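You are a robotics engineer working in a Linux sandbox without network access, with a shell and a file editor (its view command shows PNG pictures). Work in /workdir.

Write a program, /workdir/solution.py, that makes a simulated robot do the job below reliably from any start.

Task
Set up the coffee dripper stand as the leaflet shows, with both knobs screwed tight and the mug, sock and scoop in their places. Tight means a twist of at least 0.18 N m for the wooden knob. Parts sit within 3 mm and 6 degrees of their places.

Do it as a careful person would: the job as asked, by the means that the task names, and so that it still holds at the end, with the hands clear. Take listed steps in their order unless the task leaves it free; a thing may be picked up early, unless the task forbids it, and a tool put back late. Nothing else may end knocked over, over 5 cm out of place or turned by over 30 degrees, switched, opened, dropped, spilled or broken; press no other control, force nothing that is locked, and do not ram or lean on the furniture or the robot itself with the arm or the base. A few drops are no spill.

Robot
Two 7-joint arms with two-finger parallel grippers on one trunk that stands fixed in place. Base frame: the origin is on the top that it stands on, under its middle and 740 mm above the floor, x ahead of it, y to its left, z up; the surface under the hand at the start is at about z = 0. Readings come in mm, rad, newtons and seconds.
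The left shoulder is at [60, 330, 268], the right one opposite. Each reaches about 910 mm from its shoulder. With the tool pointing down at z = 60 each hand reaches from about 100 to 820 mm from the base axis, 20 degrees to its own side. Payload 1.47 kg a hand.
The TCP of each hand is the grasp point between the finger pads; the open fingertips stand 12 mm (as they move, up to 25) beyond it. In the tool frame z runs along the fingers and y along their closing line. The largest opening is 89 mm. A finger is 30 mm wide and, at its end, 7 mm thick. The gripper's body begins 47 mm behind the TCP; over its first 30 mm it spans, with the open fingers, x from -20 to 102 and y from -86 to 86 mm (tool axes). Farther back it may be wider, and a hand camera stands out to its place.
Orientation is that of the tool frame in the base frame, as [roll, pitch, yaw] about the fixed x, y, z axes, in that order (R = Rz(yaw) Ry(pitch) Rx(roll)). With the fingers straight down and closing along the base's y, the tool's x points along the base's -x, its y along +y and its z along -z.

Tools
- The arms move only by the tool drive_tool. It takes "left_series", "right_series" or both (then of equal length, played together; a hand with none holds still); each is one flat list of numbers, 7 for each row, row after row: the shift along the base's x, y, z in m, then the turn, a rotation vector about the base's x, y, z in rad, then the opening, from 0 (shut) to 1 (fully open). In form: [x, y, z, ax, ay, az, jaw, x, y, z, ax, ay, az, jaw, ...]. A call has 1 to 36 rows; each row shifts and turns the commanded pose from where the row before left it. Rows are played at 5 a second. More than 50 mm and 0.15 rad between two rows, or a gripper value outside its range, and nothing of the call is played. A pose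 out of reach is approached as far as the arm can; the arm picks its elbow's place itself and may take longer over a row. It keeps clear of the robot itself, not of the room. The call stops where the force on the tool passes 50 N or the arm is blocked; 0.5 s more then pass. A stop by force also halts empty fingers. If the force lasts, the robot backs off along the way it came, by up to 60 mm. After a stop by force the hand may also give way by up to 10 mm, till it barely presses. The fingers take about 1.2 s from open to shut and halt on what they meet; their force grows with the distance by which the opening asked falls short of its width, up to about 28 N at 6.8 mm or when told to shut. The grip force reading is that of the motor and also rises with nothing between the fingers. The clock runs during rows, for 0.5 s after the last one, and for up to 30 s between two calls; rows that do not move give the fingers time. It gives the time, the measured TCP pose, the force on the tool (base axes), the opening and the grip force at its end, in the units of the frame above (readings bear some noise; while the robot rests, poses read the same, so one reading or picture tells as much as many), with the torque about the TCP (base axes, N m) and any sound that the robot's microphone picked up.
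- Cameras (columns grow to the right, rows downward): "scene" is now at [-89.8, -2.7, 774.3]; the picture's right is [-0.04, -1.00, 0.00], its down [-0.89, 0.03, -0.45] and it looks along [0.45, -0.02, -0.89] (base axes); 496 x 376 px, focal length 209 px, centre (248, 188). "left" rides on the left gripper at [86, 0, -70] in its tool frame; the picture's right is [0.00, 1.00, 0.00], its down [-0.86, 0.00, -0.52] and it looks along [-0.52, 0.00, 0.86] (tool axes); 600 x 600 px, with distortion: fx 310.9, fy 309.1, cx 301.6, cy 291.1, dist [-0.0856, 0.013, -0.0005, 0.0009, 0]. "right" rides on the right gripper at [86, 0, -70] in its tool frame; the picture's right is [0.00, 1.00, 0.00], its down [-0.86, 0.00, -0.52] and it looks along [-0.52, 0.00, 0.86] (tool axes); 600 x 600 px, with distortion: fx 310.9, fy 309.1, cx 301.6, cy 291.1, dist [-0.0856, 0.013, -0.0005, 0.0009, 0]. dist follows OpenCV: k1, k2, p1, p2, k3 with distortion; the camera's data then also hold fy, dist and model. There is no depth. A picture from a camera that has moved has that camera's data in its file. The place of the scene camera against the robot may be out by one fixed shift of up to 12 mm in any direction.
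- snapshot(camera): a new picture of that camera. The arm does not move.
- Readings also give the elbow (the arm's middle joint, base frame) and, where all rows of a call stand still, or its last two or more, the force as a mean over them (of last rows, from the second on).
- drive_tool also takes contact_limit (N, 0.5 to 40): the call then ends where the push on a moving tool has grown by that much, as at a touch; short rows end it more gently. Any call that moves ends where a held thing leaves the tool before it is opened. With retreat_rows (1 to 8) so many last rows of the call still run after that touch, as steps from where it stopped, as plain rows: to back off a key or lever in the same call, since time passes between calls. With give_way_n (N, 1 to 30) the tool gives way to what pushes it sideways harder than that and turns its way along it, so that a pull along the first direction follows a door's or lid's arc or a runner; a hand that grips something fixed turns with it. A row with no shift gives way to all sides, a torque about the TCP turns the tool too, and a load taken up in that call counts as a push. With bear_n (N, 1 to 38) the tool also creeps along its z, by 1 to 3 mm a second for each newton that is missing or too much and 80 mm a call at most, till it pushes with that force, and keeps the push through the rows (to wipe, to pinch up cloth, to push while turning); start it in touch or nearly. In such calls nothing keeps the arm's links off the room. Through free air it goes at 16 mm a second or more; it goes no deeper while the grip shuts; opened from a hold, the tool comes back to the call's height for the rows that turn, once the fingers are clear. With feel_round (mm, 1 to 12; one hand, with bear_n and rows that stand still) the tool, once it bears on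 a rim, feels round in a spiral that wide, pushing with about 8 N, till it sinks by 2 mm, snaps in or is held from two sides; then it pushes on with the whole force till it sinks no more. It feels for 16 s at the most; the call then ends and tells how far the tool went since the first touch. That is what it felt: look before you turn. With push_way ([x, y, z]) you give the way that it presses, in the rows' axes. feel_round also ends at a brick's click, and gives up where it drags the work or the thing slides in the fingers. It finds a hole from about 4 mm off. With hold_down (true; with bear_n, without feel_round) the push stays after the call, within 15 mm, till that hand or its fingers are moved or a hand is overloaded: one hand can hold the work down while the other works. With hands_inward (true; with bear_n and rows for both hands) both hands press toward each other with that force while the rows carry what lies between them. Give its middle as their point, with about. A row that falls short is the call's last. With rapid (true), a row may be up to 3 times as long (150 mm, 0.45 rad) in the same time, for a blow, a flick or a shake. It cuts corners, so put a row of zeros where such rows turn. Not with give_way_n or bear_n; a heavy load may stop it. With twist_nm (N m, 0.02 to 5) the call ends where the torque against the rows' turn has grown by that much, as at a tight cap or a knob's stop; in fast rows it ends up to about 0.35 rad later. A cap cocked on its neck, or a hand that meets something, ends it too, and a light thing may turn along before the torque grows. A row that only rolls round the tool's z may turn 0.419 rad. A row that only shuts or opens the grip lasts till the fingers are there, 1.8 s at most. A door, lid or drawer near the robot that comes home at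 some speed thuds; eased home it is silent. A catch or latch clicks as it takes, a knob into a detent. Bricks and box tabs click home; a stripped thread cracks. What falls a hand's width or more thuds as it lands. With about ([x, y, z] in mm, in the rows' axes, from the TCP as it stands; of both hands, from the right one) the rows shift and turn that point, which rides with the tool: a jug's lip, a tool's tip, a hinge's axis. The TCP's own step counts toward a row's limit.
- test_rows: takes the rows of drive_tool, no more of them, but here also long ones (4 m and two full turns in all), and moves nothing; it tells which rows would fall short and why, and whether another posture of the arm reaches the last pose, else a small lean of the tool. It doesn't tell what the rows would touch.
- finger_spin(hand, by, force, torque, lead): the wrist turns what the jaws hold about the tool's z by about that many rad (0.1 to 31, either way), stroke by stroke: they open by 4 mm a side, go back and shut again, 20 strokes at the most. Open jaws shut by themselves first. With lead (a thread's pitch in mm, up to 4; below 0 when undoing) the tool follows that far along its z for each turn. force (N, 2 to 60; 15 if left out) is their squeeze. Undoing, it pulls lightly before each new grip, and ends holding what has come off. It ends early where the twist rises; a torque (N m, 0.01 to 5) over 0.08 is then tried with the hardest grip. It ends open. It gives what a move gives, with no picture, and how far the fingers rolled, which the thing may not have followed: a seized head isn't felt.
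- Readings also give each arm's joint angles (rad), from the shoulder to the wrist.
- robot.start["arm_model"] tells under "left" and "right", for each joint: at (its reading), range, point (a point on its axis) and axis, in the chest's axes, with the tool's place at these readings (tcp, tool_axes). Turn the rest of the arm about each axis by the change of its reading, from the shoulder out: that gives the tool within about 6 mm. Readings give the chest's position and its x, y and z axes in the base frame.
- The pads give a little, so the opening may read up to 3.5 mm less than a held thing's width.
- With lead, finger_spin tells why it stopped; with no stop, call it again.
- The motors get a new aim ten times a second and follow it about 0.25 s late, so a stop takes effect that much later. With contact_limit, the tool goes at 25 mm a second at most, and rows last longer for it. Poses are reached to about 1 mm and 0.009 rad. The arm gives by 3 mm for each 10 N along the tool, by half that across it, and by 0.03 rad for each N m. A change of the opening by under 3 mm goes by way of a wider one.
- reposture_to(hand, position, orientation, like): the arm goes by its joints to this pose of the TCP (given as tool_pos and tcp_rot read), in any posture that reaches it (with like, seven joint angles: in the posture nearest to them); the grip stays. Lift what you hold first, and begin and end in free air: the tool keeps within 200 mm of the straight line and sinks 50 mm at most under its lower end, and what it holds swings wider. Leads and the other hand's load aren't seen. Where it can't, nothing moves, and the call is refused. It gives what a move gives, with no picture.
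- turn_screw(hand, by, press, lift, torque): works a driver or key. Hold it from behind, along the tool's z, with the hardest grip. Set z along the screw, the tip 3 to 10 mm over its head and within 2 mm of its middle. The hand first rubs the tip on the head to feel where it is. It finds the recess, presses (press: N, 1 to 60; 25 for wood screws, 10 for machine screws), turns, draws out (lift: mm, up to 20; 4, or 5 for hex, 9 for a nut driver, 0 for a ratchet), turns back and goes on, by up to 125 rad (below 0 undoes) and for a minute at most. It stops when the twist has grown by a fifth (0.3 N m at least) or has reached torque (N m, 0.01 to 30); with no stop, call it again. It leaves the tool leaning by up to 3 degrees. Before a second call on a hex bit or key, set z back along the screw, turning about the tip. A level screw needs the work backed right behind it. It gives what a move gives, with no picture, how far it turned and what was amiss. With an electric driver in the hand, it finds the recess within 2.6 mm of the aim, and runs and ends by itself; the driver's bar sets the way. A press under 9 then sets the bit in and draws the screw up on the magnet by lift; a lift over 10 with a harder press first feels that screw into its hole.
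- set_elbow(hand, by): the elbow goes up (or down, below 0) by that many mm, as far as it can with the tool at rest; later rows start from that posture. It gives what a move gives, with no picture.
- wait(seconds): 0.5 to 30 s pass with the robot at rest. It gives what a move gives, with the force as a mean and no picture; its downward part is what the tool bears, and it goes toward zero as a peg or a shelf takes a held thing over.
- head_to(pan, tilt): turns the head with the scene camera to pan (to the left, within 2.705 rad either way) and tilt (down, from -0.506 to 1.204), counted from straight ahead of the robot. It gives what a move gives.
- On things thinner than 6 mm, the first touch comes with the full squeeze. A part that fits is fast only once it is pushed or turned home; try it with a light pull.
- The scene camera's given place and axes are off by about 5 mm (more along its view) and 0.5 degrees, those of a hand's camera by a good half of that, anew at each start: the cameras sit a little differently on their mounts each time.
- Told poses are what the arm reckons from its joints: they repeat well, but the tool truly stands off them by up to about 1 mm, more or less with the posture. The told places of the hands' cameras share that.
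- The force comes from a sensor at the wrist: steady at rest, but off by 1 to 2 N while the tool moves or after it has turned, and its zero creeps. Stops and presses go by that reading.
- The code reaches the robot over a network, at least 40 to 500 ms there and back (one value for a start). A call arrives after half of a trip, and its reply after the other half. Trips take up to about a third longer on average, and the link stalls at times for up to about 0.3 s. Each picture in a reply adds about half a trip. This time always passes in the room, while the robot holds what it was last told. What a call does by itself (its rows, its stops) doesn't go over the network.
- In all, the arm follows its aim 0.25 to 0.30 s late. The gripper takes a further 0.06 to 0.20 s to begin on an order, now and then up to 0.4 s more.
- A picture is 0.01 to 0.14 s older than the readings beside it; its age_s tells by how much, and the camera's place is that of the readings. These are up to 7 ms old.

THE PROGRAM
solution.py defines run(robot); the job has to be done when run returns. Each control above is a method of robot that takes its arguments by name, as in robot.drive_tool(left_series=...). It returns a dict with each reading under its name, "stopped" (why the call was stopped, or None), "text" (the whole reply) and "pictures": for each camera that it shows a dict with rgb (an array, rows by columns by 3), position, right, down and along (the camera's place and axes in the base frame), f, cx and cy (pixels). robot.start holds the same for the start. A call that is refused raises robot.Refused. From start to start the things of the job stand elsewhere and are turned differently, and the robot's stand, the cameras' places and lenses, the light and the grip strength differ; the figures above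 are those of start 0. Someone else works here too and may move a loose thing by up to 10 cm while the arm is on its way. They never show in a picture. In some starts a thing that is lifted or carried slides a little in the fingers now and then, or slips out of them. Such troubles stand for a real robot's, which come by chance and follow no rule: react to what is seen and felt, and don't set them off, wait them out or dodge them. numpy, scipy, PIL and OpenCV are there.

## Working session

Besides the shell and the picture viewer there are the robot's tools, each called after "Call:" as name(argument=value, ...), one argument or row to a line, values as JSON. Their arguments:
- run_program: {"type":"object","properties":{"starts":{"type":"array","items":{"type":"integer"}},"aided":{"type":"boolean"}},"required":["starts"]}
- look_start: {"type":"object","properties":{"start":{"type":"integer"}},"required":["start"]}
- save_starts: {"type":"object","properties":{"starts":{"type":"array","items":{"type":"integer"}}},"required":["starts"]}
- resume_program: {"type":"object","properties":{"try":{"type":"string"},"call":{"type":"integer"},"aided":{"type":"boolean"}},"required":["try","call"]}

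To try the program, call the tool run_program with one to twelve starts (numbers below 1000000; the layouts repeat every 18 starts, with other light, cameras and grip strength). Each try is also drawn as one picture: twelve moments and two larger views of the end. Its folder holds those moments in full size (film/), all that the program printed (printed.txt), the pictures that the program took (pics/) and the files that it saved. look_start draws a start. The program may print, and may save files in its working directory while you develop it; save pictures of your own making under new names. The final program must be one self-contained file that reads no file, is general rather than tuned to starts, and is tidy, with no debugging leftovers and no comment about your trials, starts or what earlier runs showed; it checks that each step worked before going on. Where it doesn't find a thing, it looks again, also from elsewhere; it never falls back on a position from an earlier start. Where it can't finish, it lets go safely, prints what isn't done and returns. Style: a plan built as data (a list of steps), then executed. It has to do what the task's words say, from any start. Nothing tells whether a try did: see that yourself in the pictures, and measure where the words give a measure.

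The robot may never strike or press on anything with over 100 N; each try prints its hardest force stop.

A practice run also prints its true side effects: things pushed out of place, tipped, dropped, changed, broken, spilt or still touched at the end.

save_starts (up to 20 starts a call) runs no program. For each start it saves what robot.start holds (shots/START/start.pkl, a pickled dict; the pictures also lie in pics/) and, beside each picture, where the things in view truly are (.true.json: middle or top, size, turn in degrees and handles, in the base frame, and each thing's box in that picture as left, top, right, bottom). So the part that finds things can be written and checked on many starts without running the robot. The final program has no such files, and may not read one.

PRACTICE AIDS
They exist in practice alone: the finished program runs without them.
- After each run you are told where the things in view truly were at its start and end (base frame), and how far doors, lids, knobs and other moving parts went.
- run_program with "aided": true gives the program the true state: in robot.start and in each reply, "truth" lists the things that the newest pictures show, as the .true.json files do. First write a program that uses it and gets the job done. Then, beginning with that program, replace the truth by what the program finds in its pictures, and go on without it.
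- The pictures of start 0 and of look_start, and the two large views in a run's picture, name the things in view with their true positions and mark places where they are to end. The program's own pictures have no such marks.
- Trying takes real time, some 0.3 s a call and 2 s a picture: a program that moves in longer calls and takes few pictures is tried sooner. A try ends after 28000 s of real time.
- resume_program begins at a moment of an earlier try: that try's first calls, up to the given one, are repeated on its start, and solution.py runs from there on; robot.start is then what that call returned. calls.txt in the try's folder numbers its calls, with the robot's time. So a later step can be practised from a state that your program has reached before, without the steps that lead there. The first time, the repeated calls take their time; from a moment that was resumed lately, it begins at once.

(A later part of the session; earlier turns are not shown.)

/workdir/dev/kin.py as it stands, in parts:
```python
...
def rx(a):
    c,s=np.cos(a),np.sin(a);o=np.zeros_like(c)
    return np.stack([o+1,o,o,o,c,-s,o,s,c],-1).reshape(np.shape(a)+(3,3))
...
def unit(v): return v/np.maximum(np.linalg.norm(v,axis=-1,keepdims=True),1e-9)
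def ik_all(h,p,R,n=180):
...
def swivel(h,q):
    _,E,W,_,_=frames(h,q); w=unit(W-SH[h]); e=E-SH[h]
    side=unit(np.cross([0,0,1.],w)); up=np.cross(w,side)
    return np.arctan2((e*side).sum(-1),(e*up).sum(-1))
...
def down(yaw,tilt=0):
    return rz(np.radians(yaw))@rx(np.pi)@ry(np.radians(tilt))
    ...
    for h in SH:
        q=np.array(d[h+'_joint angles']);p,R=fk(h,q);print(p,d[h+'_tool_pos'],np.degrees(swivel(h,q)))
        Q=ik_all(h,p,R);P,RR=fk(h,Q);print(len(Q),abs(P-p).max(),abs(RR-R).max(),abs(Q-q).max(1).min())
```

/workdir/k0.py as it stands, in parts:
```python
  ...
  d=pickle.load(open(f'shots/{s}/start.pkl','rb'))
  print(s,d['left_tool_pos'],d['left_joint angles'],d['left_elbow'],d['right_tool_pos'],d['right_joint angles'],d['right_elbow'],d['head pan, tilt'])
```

```bash
cd /workdir; cat runs/004_start0/printed.txt | head -40
```

```text
want [ 0.65  -0.61  -0.006  2.521 -0.003  1.23   0.123]
rep 3.7 [299.6, -150.3, 250.4] [ 0.613 -0.614  0.024  2.524  0.019  1.229  0.105] sw 1.1 [-44.1, -401.1, 537.9] None [-0.2  0.4 -0.2]
2.4844634532928467 head pan, tilt: [-0.037, 1.1]
still 6.2 [299.7, -150.3, 250.4] [ 0.613 -0.613  0.024  2.524  0.017  1.23   0.105] sw 1.1 [-44.1, -401.1, 537.9] None [-0.3 -0.1 -0.6]
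1mm down 8.8 [299.9, -149.8, 240.4] [ 0.613 -0.606  0.024  2.546  0.019  1.199  0.103] sw 1.1 [-42.0, -399.9, 539.0] None [0.2 0.2 0.3]
10mm down 11.4 [299.3, -150.3, 139.8] [ 0.606 -0.471  0.037  2.758  0.028  0.855  0.099] sw 1.1 [-12.0, -377.2, 553.0] None [-0.3 -0.1 -0.2]
50mm up 12.4 [300.3, -150.3, 239.8] [ 0.63  -0.611  0.009  2.552  0.009  1.194  0.112] sw 0.4 [-41.1, -403.2, 538.2] None [-0.3  0.1  0.3]
yaw 15.0 [300.2, -149.9, 239.8] [ 0.836 -0.614 -0.162  2.548 -0.101  1.203 -0.784] sw -7.5 [-19.1, -429.9, 537.2] None [-0.5 -0.3 -0.4]
yaw 17.6 [299.8, -149.6, 240.2] [ 0.625 -0.604  0.019  2.545  0.009  1.201  0.115] sw 0.9 [-40.0, -401.0, 538.8] None [-0.2  0.2  0.2]
x 20.1 [500.4, -150.3, 240.0] [ 0.515  0.014 -0.127  1.991  0.     1.138 -0.138] sw 0.1 [112.0, -308.1, 559.8] None [-0.2  0.2 -0.4]
x 22.7 [300.1, -150.4, 239.6] [ 0.627 -0.606  0.016  2.548  0.005  1.197  0.112] sw 0.7 [-41.1, -402.2, 538.8] None [0.2 0.3 0.5]
want [ 1.344 -0.736 -0.558  2.504 -0.376  1.311  0.488]
rep 24.2 [299.9, -150.3, 250.1] [ 1.281 -0.716 -0.51   2.51  -0.342  1.295  0.452] sw -27.0 [40.0, -488.0, 519.0] None [-0.2  0.   0. ]
1.104163646697998 head pan, tilt: [-0.037, 1.1]
still 26.8 [299.9, -150.3, 250.3] [ 1.279 -0.714 -0.508  2.51  -0.34   1.295  0.45 ] sw -26.8 [39.1, -488.0, 519.0] None [-0.5  0.1 -0.4]
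1mm down 29.4 [299.8, -150.2, 239.5] [ 1.272 -0.709 -0.515  2.536 -0.347  1.262  0.45 ] sw -26.3 [38.9, -487.0, 520.2] None [ 0.3 -0.1  0.4]
10mm down 32.0 [300.0, -150.2, 139.6] [ 1.262 -0.565 -0.628  2.74  -0.412  0.916  0.447] sw -20.7 [52.9, -454.9, 537.8] None [0.3 0.4 0.1]
50mm up 33.0 [299.7, -150.2, 240.1] [ 1.276 -0.716 -0.518  2.538 -0.351  1.262  0.454] sw -26.8 [38.8, -488.1, 519.1] None [ 0.3 -0.2  0.3]
yaw 35.5 [299.8, -149.5, 239.8] [ 1.51  -0.812 -0.688  2.519 -0.49   1.337 -0.407] sw -38.9 [82.0, -516.0, 498.7] None [-0.1 -0.2 -0.7]
yaw 38.1 [299.6, -149.9, 239.8] [ 1.26  -0.7   -0.506  2.534 -0.333  1.262  0.44 ] sw -25.6 [37.0, -484.2, 522.1] None [-0.3 -0.  -0.3]
x 40.9 [500.3, -150.5, 240.3] [ 1.393  0.026 -1.016  1.99   0.024  1.14  -0.157] sw 1.4 [110.0, -303.0, 560.1] None [ 0.2 -0.7 -0.4]
x 43.5 [300.0, -149.9, 240.1] [ 1.283 -0.71  -0.522  2.532 -0.349  1.267  0.454] sw -26.7 [41.1, -487.8, 520.1] None [-0.2  0.2  0.4]
want [-0.06  -0.737  0.56   2.504  0.378  1.312 -0.251]
rep 45.7 [300.4, -150.1, 250.2] [-0.044 -0.731  0.546  2.506  0.37   1.307 -0.244] sw 29.3 [-100.9, -295.8, 516.1] None [-0.2 -0.2 -0.2]
1.3328845500946045 head pan, tilt: [-0.037, 1.1]
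still 48.3 [300.3, -149.9, 250.4] [-0.042 -0.73   0.545  2.505  0.37   1.307 -0.243] sw 29.2 [-100.9, -295.8, 516.1] None [-0.2  0.1 -0.1]
1mm down 50.9 [299.7, -150.0, 240.0] [-0.037 -0.726  0.555  2.532  0.377  1.278 -0.243] sw 28.8 [-100.1, -296.0, 517.0] None [-0.5  0.2 -0.5]
10mm down 53.5 [300.4, -149.8, 140.0] [-0.021 -0.583  0.672  2.737  0.447  0.93  -0.237] sw 22.7 [-66.0, -295.2, 534.9] None [-0.3 -0.2 -0.2]
50mm up 54.5 [299.7, -150.1, 240.1] [-0.03  -0.728  0.548  2.534  0.375  1.272 -0.241] sw 28.7 [-101.1, -298.2, 517.1] None [0.5 0.3 0.4]
yaw 57.1 [299.8, -149.8, 240.1] [ 0.206 -0.653  0.365  2.541  0.234  1.227 -1.105] sw 17.6 [-80.1, -340.0, 531.0] None [0.2 0.1 0.3]
yaw 59.6 [299.9, -150.1, 240.1] [-0.028 -0.721  0.548  2.531  0.367  1.276 -0.232] sw 28.3 [-99.1, -297.9, 517.8] None [-0.2 -0.4 -0.4]
x 62.2 [500.2, -150.5, 239.8] [-0.257  0.017  0.648  1.99  -0.01   1.14  -0.131] sw -0.7 [113.1, -311.0, 560.1] None [-0.   0.1  0.2]
x 64.8 [300.2, -149.6, 239.6] [-0.042 -0.726  0.56   2.531  0.377  1.276 -0.243] sw 29.0 [-99.9, -294.9, 516.9] None [-0.1 -0.3 -0.2]
want [ 0.412 -0.553  0.007  2.341  0.004  1.354 -0.106]
rep 68.2 [349.8, 200.2, 299.9] [ 0.405 -0.557  0.016  2.344  0.003  1.353 -0.103] sw -0.7 [-41.9, 373.0, 545.0] None [-0.4 -0.   0.1]
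2.1343863010406494 head pan, tilt: [-0.037, 1.1]
want [ 0.91  -0.91  -0.     2.682 -0.     1.37   0.387]
rep 69.5 [199.9, 149.9, 249.9] [ 0.881 -0.911  0.023  2.683  0.017  1.368  0.37 ] sw -1.9 [-67.9, 483.1, 489.0] None [ 0.  -0.1 -0.1]
0.7817413806915283 head pan, tilt: [-0.037, 1.1]
still 72.1 [200.0, 149.8, 250.0] [ 0.881 -0.911  0.021  2.683  0.019  1.368  0.368] sw -1.7 [-67.9, 483.1, 489.0] None [-0.2 -0.2 -0.2]
```

```bash
cd /workdir; cat > dev/ex.py <<'E'
import pickle
from kin import *
np.set_printoptions(precision=3,suppress=True,linewidth=170)
CAMR=np.array([[0,1,0],[-0.855,0,-0.519],[-0.519,0,0.855]]).T
CAMP=np.array([86,0,-70.])
class X:
    def __init__(s,robot):
        s.r=robot;s.last=robot.start;s.log=[];s.jaw={'left':1.,'right':1.}
    def q(s,h): return np.array(s.last[h+'_joint angles'])
    def pose(s,h): return np.array(s.last[h+'_tool_pos']),Rot.from_euler('xyz',s.last[h+'_tcp_rot']).as_matrix()
    def rep(s,h,p,R,sw=0):
        Q=ik_all(h,np.array(p,float),R,360)
        if not len(Q): print('no ik',p); return False
        c=abs(np.degrees(swivel(h,Q))-sw)+10*abs(Q[:,2])+10*abs(Q[:,4])+3*abs(Q-s.q(h)).sum(1); q=Q[c.argmin()]
        try:
            s.last=s.r.reposture_to(hand=h,position=list(map(float,p)),orientation=Rot.from_matrix(R).as_euler('xyz').tolist(),like=q.tolist())
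            if s.last['stopped']: print(s.last['stopped'])
            return True
        except s.r.Refused as e: print('refused',p,e); return False
    def drive(s,h,rows,**k):
        s.last=s.r.drive_tool(**{h+'_series':[float(x) for r in rows for x in r]},**k); return s.last
    def grip(s,h,j):
        s.jaw[h]=j; return s.drive(h,[[0]*6+[j]]*2)
    def move(s,h,p,R=None,step=20,**k):
        p0,R0=s.pose(h)
        if R is None: R=R0
        d=np.array(p)-p0; w=Rot.from_matrix(R@R0.T).as_rotvec()
        n=int(min(36,max(np.ceil(np.linalg.norm(d)/step),np.ceil(np.linalg.norm(w)/.12),1)))
        return s.drive(h,[np.r_[d/1000/n,w/n,s.jaw[h]]]*n,**k)
    def snap(s,h,tag=''):
        r=s.r.snapshot(camera=h); s.log.append(dict(tag=tag,cam=h,pic=r['pictures'][h],state={k:v for k,v in s.last.items() if k!='pictures'},truth=r.get('truth'))); print('snap',len(s.log)-1,tag)
    def lookpose(s,eye,at,dn,off=0):
        z=unit(np.array(at,float)-eye); x=unit(np.cross(dn,z)); y=np.cross(z,x)
        R=np.c_[x,y,z]@rx(np.radians(-off))@np.linalg.inv(CAMR)
        R=Rot.from_matrix(R).as_matrix()
        return np.array(eye)-R@CAMP,R
    def look(s,h,eye,at,dn,off=0,tag=''):
        if s.rep(h,*s.lookpose(eye,at,dn,off)): s.snap(h,tag)
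    def see(s,h,at,yaw,tilt,dist,off=12,tag=''):
        R=down(yaw,tilt); a=np.radians(31.3-off)
        if s.rep(h,np.array(at)-R@[-np.sin(a),0,np.cos(a)]*dist-R@CAMP,R): s.snap(h,tag)
    def save(s): pickle.dump(s.log,open('log.pkl','wb'))
E
cat > solution.py <<'E'
import sys; sys.path.insert(0,'/workdir/dev')
from ex import *
def run(robot):
    a=X(robot); z=np.array([0,0,1.])
    a.rep('right',[450,-100,300],down(0))
    a.rep('left',[450,300,330],down(0))
    for pan,tilt in [(1.2,.7),(2.3,.7),(-1.5,.9),(-2.7,.9),(0,1.2)]:
        a.last=robot.head_to(pan=pan,tilt=tilt); a.snap('scene','room')
    for yaw in (0,90):
      a.rep('right',[450,-100,300],down(yaw))
      a.look('left',[450,170,340],[450,-100,340],z,off=5,tag='hand')
      for j in (.5,.2,0):
        a.grip('right',j); a.snap('left','hand')
        if yaw: a.snap('right','own')
      a.grip('right',1)
    a.rep('right',[450,-100,300],down(-90))
    a.snap('left','hand')
    a.rep('left',[450,300,330],down(0))
    a.rep('right',[350,-120,100],down(0))
    for j in (1,.75,.5,.25,0):
        a.grip('right',j); a.move('right',[370,-130,30])
        r=a.move('right',[370,-130,5],step=2,contact_limit=3); print(j,r['right_opening'],r['right_tool_pos'],r['right_force'],r['stopped'],r['clock'])
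        a.move('right',[370,-130,40])
    a.grip('right',1)
    a.rep('right',[450,-200,300],down(0))
    c=np.array([282,536,133.]); n=np.array([np.sin(np.radians(47)),-np.cos(np.radians(47)),0]); u=np.array([-n[1],n[0],0])
    a.look('left',c+n*280+z*200,c,z)
    for k,hh in ((-50,40),(-55,43),(50,40),(-50,-25),(50,-25),(100,-85),(105,-82),(-100,-85),(-105,-82)):
        t=c+n*(48-hh*.36)+z*hh+u*k
        a.look('left',t+n*110+z*65,t,z,off=8,tag='leaf')
    a.look('left',c+n*280+z*200,c,z)
    a.save()
E
```

```text
(no output)
```

Call:
run_program(
  starts=[18],
)

```text
start 18: the program ran to its end; ended at 100 s after 83 calls; force stops 0; side effects: none; picture: runs/005_start18/film.png
truly, at the start (base frame, mm): dripper base middle [194.0, 159.0, 11.0], turned 143.0 degrees; dripper post middle [214.0, -31.0, 10.0], turned 48.0 degrees; dripper post middle [182.0, -102.0, 10.0], turned 45.0 degrees; dripper top middle [347.0, 319.0, 7.0], turned -146.0 degrees; enamel mug middle [204.0, -267.0, 33.0], turned -47.0 degrees; cotton coffee sock middle [380.0, 66.0, 15.0], turned 176.0 degrees; coffee scoop middle [558.0, 120.0, 9.0], turned -17.0 degrees; wooden knob middle [460.0, -106.0, 13.0], turned -75.0 degrees; wooden knob middle [401.0, 215.0, 13.0], turned -40.0 degrees; leaflet middle [282.0, 536.0, 133.0], turned 47.0 degrees; clay beaker middle [64.0, -106.0, 46.0], turned 45.0 degrees
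truly, at the end (base frame, mm): dripper base middle [194.0, 159.0, 11.0], turned 143.0 degrees; dripper post middle [214.0, -31.0, 10.0], turned 48.0 degrees; dripper post middle [182.0, -102.0, 10.0], turned 45.0 degrees; dripper top middle [347.0, 319.0, 7.0], turned -146.0 degrees; enamel mug middle [204.0, -267.0, 33.0], turned -47.0 degrees; cotton coffee sock middle [380.0, 66.0, 15.0], turned 176.0 degrees; coffee scoop middle [558.0, 120.0, 9.0], turned -17.0 degrees; wooden knob middle [460.0, -106.0, 13.0], turned -75.0 degrees; wooden knob middle [401.0, 215.0, 13.0], turned -40.0 degrees; leaflet middle [282.0, 536.0, 133.0], turned 47.0 degrees; scoop block middle [679.0, 283.0, 13.0], turned 45.0 degrees
snap 0 room
snap 1 room
snap 2 room
snap 3 room
snap 4 room
snap 5 hand
snap 6 hand
snap 7 hand
snap 8 hand
snap 9 hand
snap 10 hand
snap 11 own
snap 12 hand
snap 13 own
snap 14 hand
snap 15 own
snap 16 hand
1 88.8 [371.0, -130.4, 12.6] [-0.5, -0.3, 0.8] stopped in row 11 (right hand): the force on the tool changed by as much as was asked; the commanded pose now lies on the row's line, as far along as the tool got 57.4
0.75 66.7 [369.8, -129.7, 19.5] [-0.1, -0.3, 0.5] stopped in row 7 (right hand): the force on the tool changed by as much as was asked; the commanded pose now lies on the row's line, as far along as the tool got 62.6
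0.5 44.8 [370.3, -129.9, 23.6] [0.2, -0.2, 0.3] stopped in row 5 (right hand): the force on the tool changed by as much as was asked; the commanded pose now lies on the row's line, as far along as the tool got 67.5
0.25 21.6 [370.5, -129.6, 25.2] [0.0, 0.0, 0.5] stopped in row 5 (right hand): the force on the tool changed by as much as was asked; the commanded pose now lies on the row's line, as far along as the tool got 72.4
0 0.0 [370.2, -129.9, 24.4] [-0.2, -0.2, 0.6] stopped in row 5 (right hand): the force on the tool changed by as much as was asked; the commanded pose now lies on the row's line, as far along as the tool got 77.0
snap 17 
snap 18 leaf
snap 19 leaf
snap 20 leaf
snap 21 leaf
snap 22 leaf
snap 23 leaf
snap 24 leaf
snap 25 leaf
snap 26 leaf
snap 27
```

```bash
cd /workdir; cat > dev/viz.py <<'E'
import numpy as np,cv2,pickle
def project(pic,P):
    d=np.asarray(P,float)-pic['position']; z=d@pic['along']; x=d@pic['right']/z; y=d@pic['down']/z
    r2=x*x+y*y
    if 'dist' in pic:
        k1,k2,p1,p2,k3=pic['dist']; k=1+r2*(k1+r2*(k2+r2*k3))
        x,y=x*k+2*p1*x*y+p2*(r2+2*x*x),y*k+p1*(r2+2*y*y)+2*p2*x*y
    uv=np.stack([pic['f']*x+pic['cx'],pic.get('fy',pic['f'])*y+pic['cy']],-1)
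    uv[(z<=1)|(r2>4)]=-1e4
    return uv
def ortho(pic,o,ex,ey,xr,yr,s,grid=0,col=(0,255,255)):
    xs=np.arange(xr[0],xr[1],1/s); ys=np.arange(yr[1],yr[0],-1/s)
    X,Y=np.meshgrid(xs,ys); P=np.array(o,float)+X[...,None]*np.array(ex)+Y[...,None]*np.array(ey)
    uv=project(pic,P).astype(np.float32)
    im=cv2.remap(pic['rgb'],uv[...,0],uv[...,1],cv2.INTER_CUBIC)
    if grid:
        ov=im.copy()
        for x in np.arange(np.ceil(xr[0]/grid)*grid,xr[1],grid):
            c=int(round((x-xr[0])*s)); cv2.line(ov,(c,0),(c,im.shape[0]),col,1)
        for y in np.arange(np.ceil(yr[0]/grid)*grid,yr[1],grid):
            c=int(round((yr[1]-y)*s)); cv2.line(ov,(0,c),(im.shape[1],c),col,1)
        im=cv2.addWeighted(im,.72,ov,.28,0)
        for x in np.arange(np.ceil(xr[0]/grid)*grid,xr[1],grid):
            cv2.putText(im,'%d'%x,(int((x-xr[0])*s)+1,10),0,.33,(255,255,0))
        for y in np.arange(np.ceil(yr[0]/grid)*grid,yr[1],grid):
            cv2.putText(im,'%d'%y,(0,int((yr[1]-y)*s)-1),0,.33,(255,255,0))
    return im
def tile(ims,cols,out='/workdir/pics/m.png'):
    h=max(i.shape[0] for i in ims);w=max(i.shape[1] for i in ims);rows=(len(ims)+cols-1)//cols
    M=np.zeros((rows*h,cols*w,3),np.uint8)
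    for k,i in enumerate(ims): M[k//cols*h:k//cols*h+i.shape[0],k%cols*w:k%cols*w+i.shape[1]]=i
    cv2.imwrite(out,M[...,::-1])
def load(r): return pickle.load(open(f'/workdir/runs/{r}/log.pkl','rb'))
E
cd dev; python3 - <<'E'
from viz import *
L=load('005_start18')
ims=[ortho(L[i]['pic'],[450,-100,300],[1,0,0],[0,0,1],(-120,130),(-40,230),2,20) for i in (5,9,10,12,14,16)]
tile(ims,3)
tile([L[i]['pic']['rgb'] for i in range(5)],3,'/workdir/pics/m1.png')
tile([cv2.resize(L[i]['pic']['rgb'][::-1,::-1][150:,75:525],None,fx=1.4,fy=1.4,interpolation=cv2.INTER_CUBIC) for i in (18,20,21,22,23,25)],3,'/workdir/pics/m2.png')
E
```

```text
(no output)
```

View /workdir/pics/m.png

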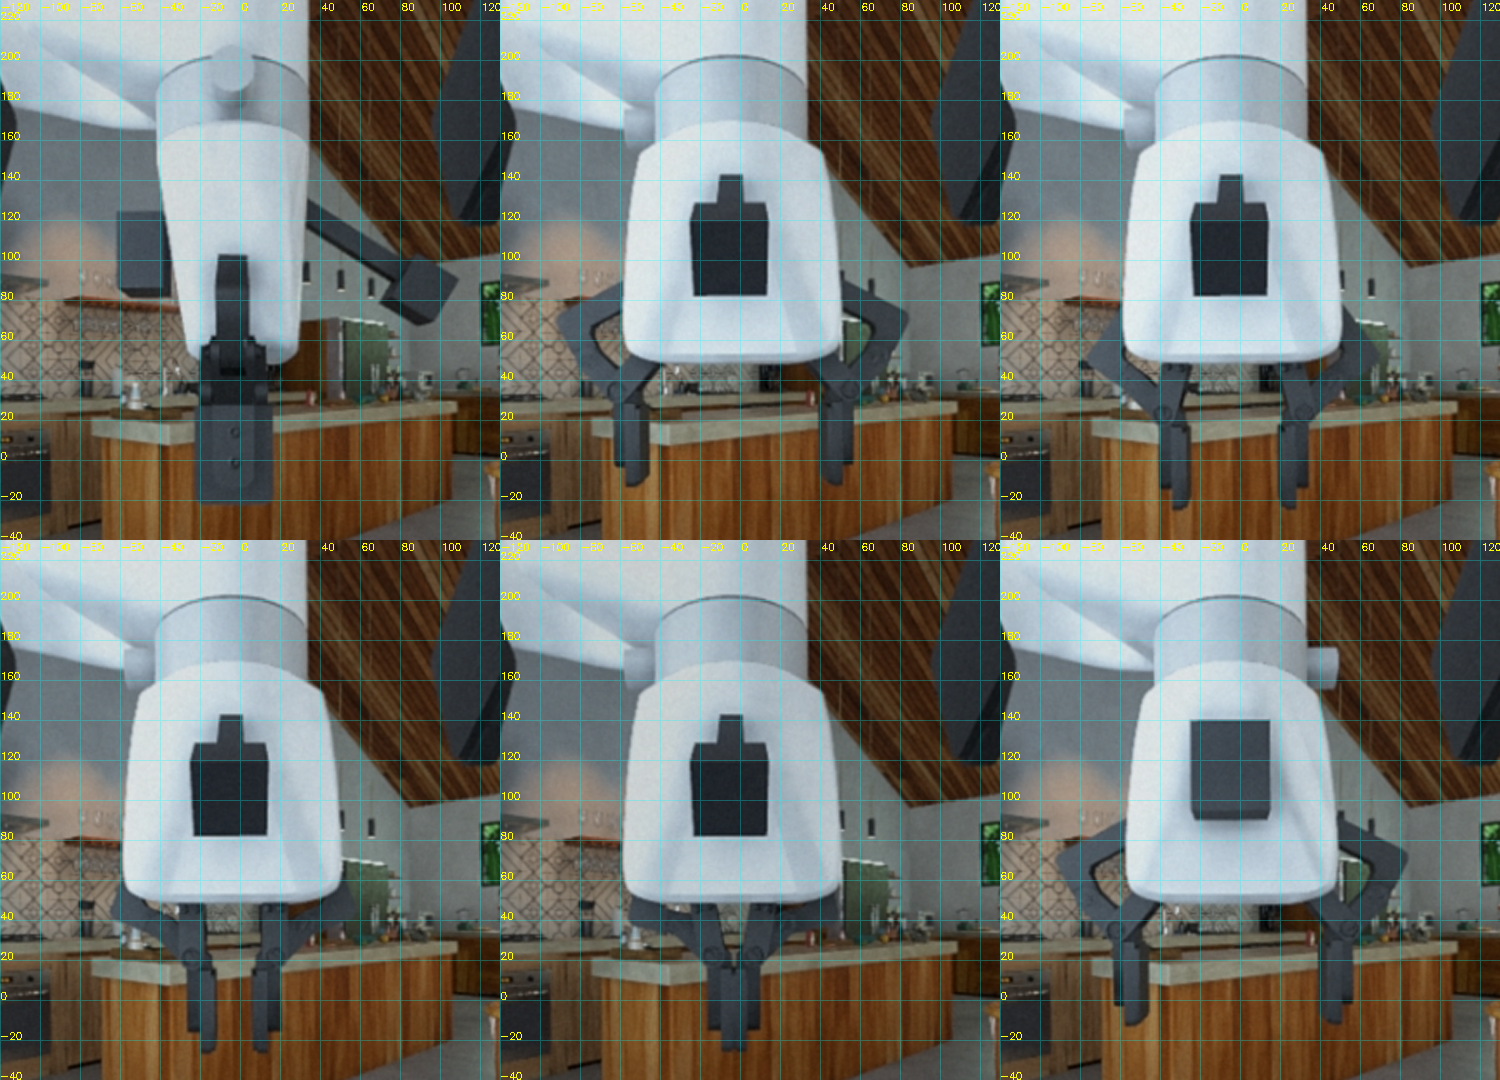

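View /workdir/pics/m1.png

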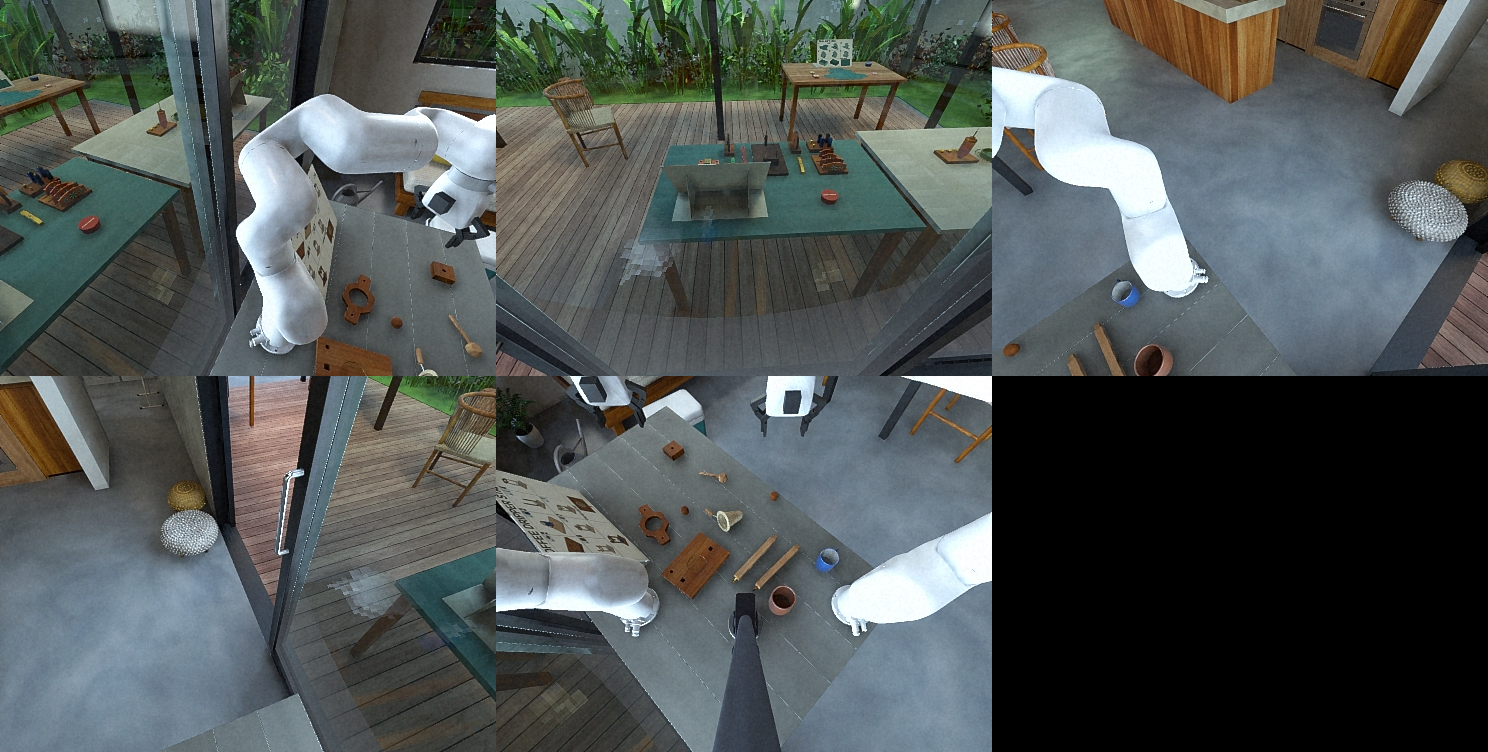

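View /workdir/pics/m2.png

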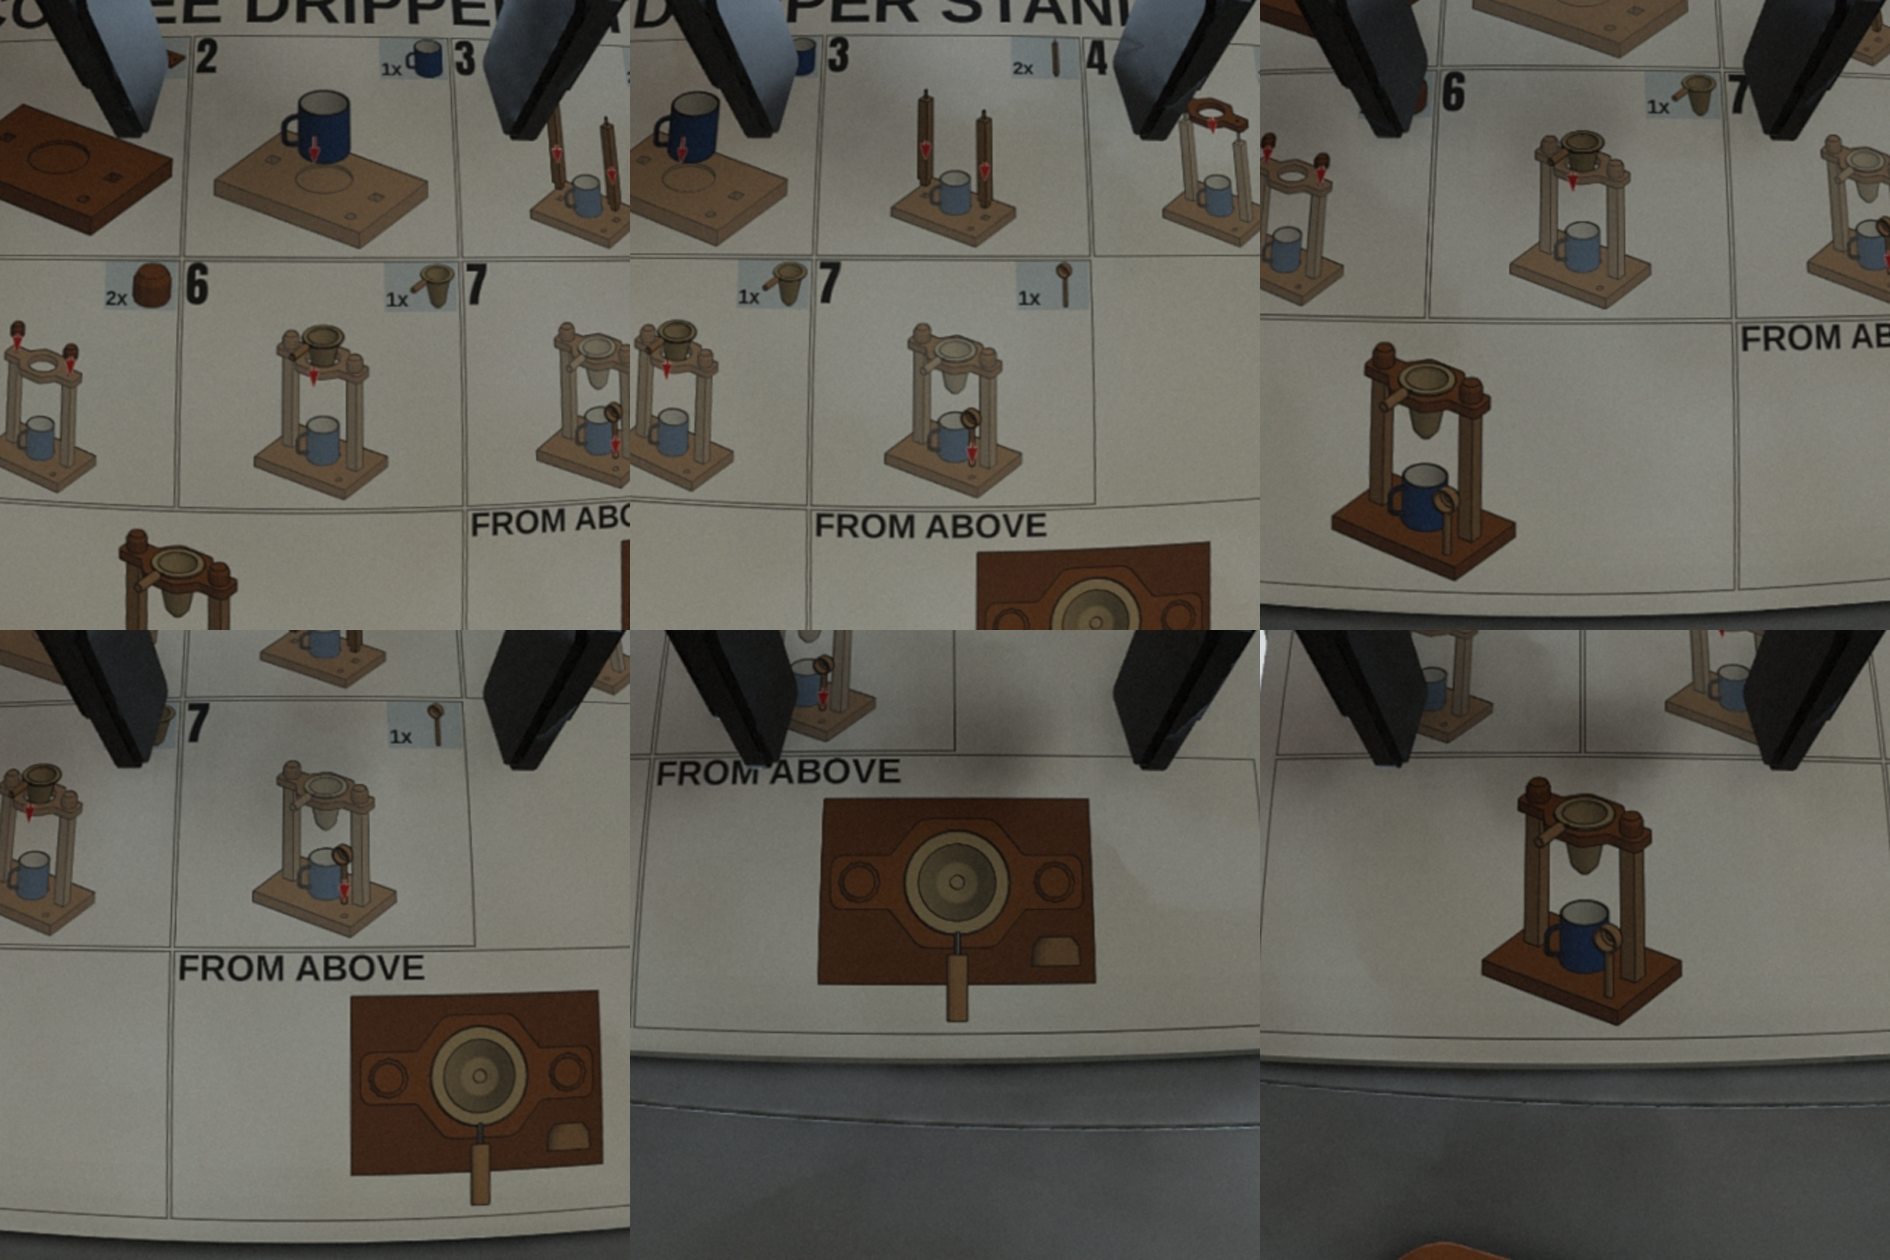

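```bash
cd /workdir/dev; python3 - <<'E'
from viz import *
L=load('005_start18')
c=np.array([282,536,133.]); n=np.array([np.sin(np.radians(47)),-np.cos(np.radians(47)),0]); u=np.array([-n[1],n[0],0]); z=np.array([0,0,1.])
# find plane by photo-consistency
best=None
from scipy.optimize import minimize
def pl(p): 
    t=np.radians(p[1]); return c+n*p[0], u, z*np.cos(t)-n*np.sin(t)
def cost(p):
    e=0
    for i,j,xr,yr in((18,21,(-90,-10),(-40,20)),(21,25,(-130,-70),(-110,-50)),(20,22,(10,90),(-40,20)),(22,23,(60,130),(-110,-60))):
        a=ortho(L[i]['pic'],*pl(p),xr,yr,1)[...,1].astype(float);b=ortho(L[j]['pic'],*pl(p),xr,yr,1)[...,1].astype(float)
        e-=np.corrcoef(a.ravel(),b.ravel())[0,1]
    return e
r=min((cost([d,t]),d,t) for d in range(20,70,2) for t in range(10,34,2)); r=minimize(cost,r[1:],method='Nelder-Mead');print(r.x,r.fun)
A=ortho(L[18]['pic'],*pl(r.x),(-100,0),(25,95),9,0); B=ortho(L[25]['pic'],*pl(r.x),(-140,-62),(-130,-45),9,0)
g=lambda a:(255*(a/a.max())**.7).astype(np.uint8)
tile([g(A),g(B)],2)
E
```

```text
[24.67130115 30.09126424] -3.743149883036707
```

View /workdir/pics/m.png

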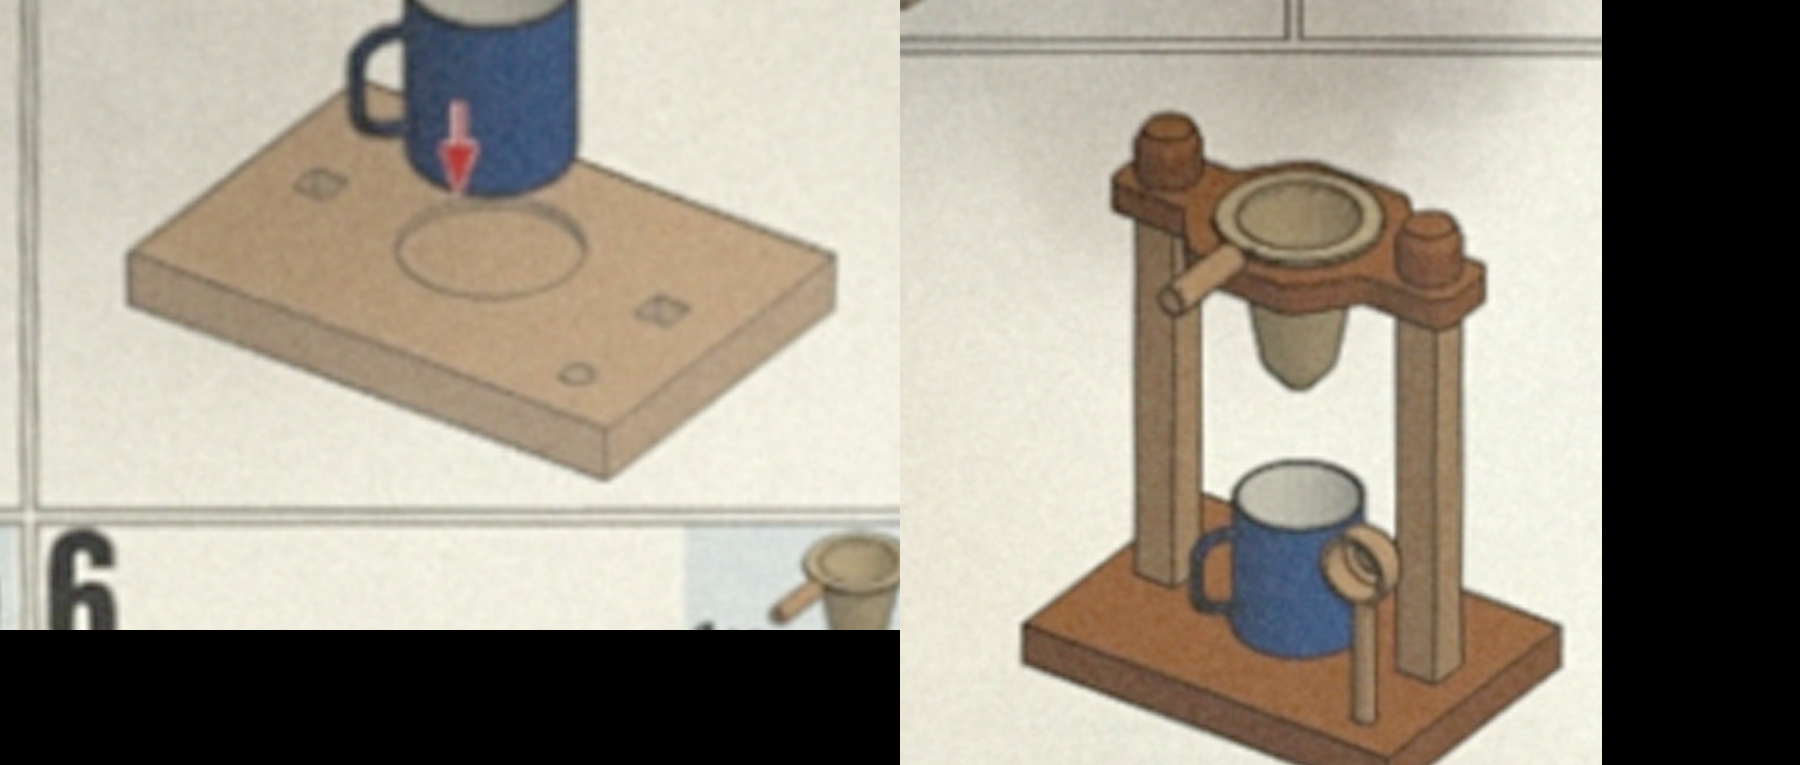

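```bash
cd /workdir/dev; python3 - <<'E'
from viz import *
L=load('005_start18')
c=np.array([282,536,133.]); n=np.array([np.sin(np.radians(47)),-np.cos(np.radians(47)),0]); u=np.array([-n[1],n[0],0]); z=np.array([0,0,1.])
t=np.radians(30); pl=(c+n*24.7, u, z*np.cos(t)-n*np.sin(t))
A=ortho(L[23]['pic'],*pl,(48,152),(-130,-45),9,0); B=ortho(L[18]['pic'],*pl,(-75,-25),(55,110),14,0)
g=lambda a:(255*(a/a.max())**.6).astype(np.uint8)
tile([g(A),g(B)],2)
E
```

```text
(no output)
```

View /workdir/pics/m.png

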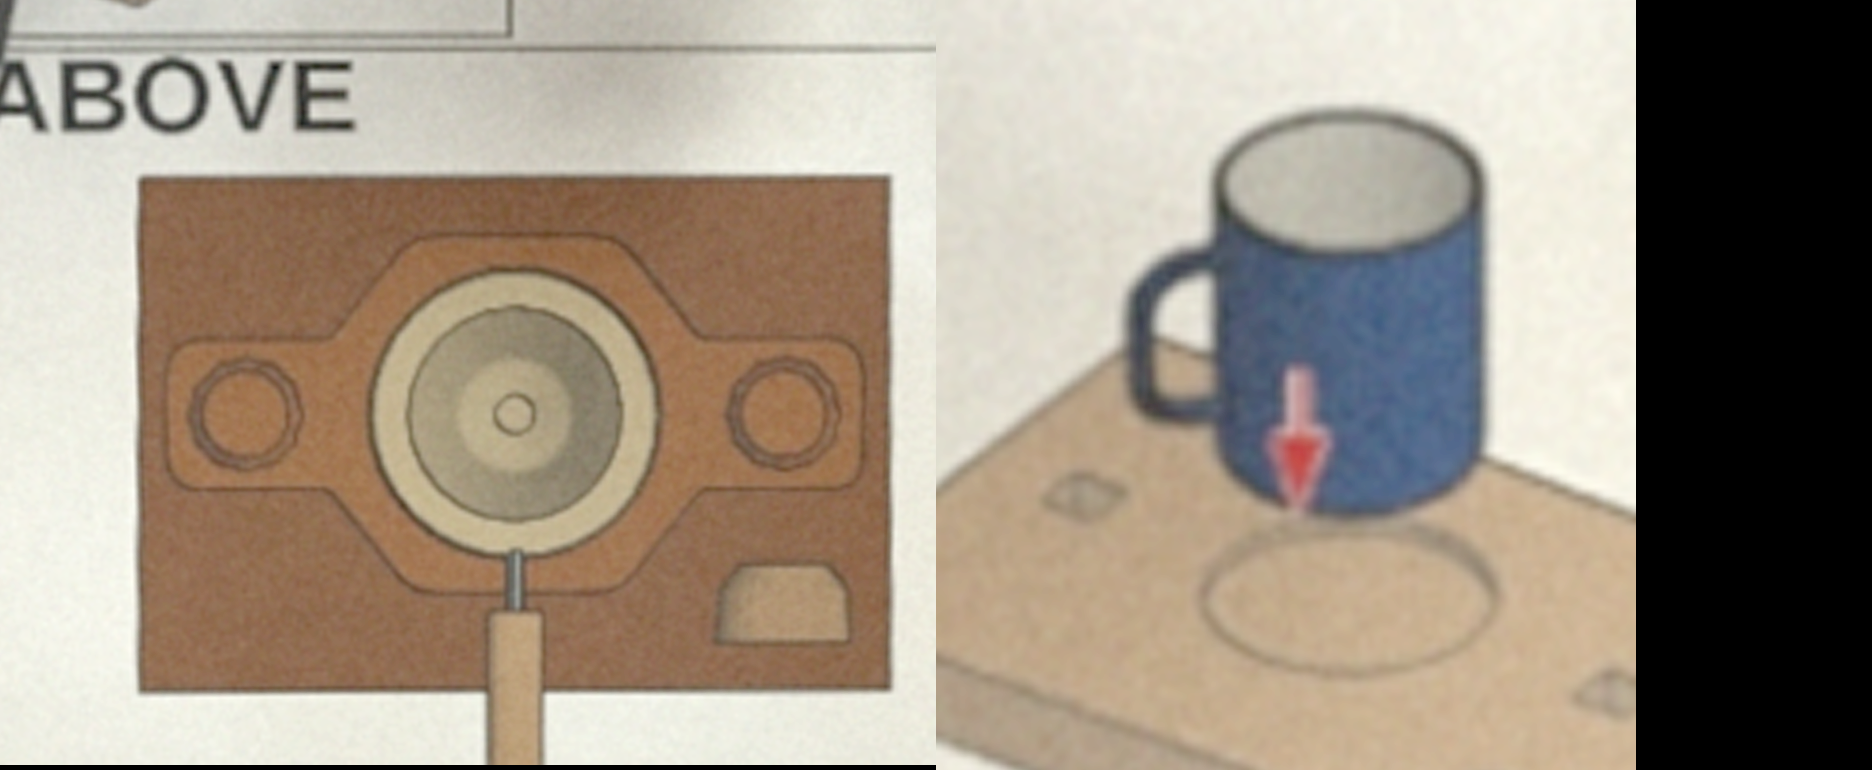

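```bash
cd /workdir/dev; python3 - <<'E'
from viz import *
L=[list(r['pictures'].values())[0] for r in load('003_start0')]
def ax(a): a=np.radians(a); return np.array([np.cos(a),np.sin(a),0]),np.array([-np.sin(a),np.cos(a),0])
A=ortho(L[0],[194,159,22],*ax(143),(-105,105),(-72,72),4.5,10)
B=ortho(L[7],[347,319,14],*ax(-146),(-105,105),(-72,72),4.5,10)
C=np.concatenate([ortho(L[20],[214,-31,20],*ax(138),(-120,-75),(-20,20),10,5),ortho(L[21],[214,-31,20],*ax(138),(75,120),(-20,20),10,5)],1)
C2=np.concatenate([ortho(L[20],[214,-31,16],*ax(138),(-120,-75),(-12,12),10,5),ortho(L[21],[214,-31,10],*ax(138),(75,120),(-12,12),10,5)],1)
D=ortho(L[12],[558,120,9],*ax(-107),(-65,65),(-25,25),7,5)
E=ortho(L[24],[204,-267,66],*ax(-47),(-50,50),(-35,35),4,10)
tile([A,B,np.concatenate([C,C2]),np.concatenate([D[:,:900],np.pad(E,((0,0),(0,500),(0,0)))])],2)
E
```

```text
(no output)
```

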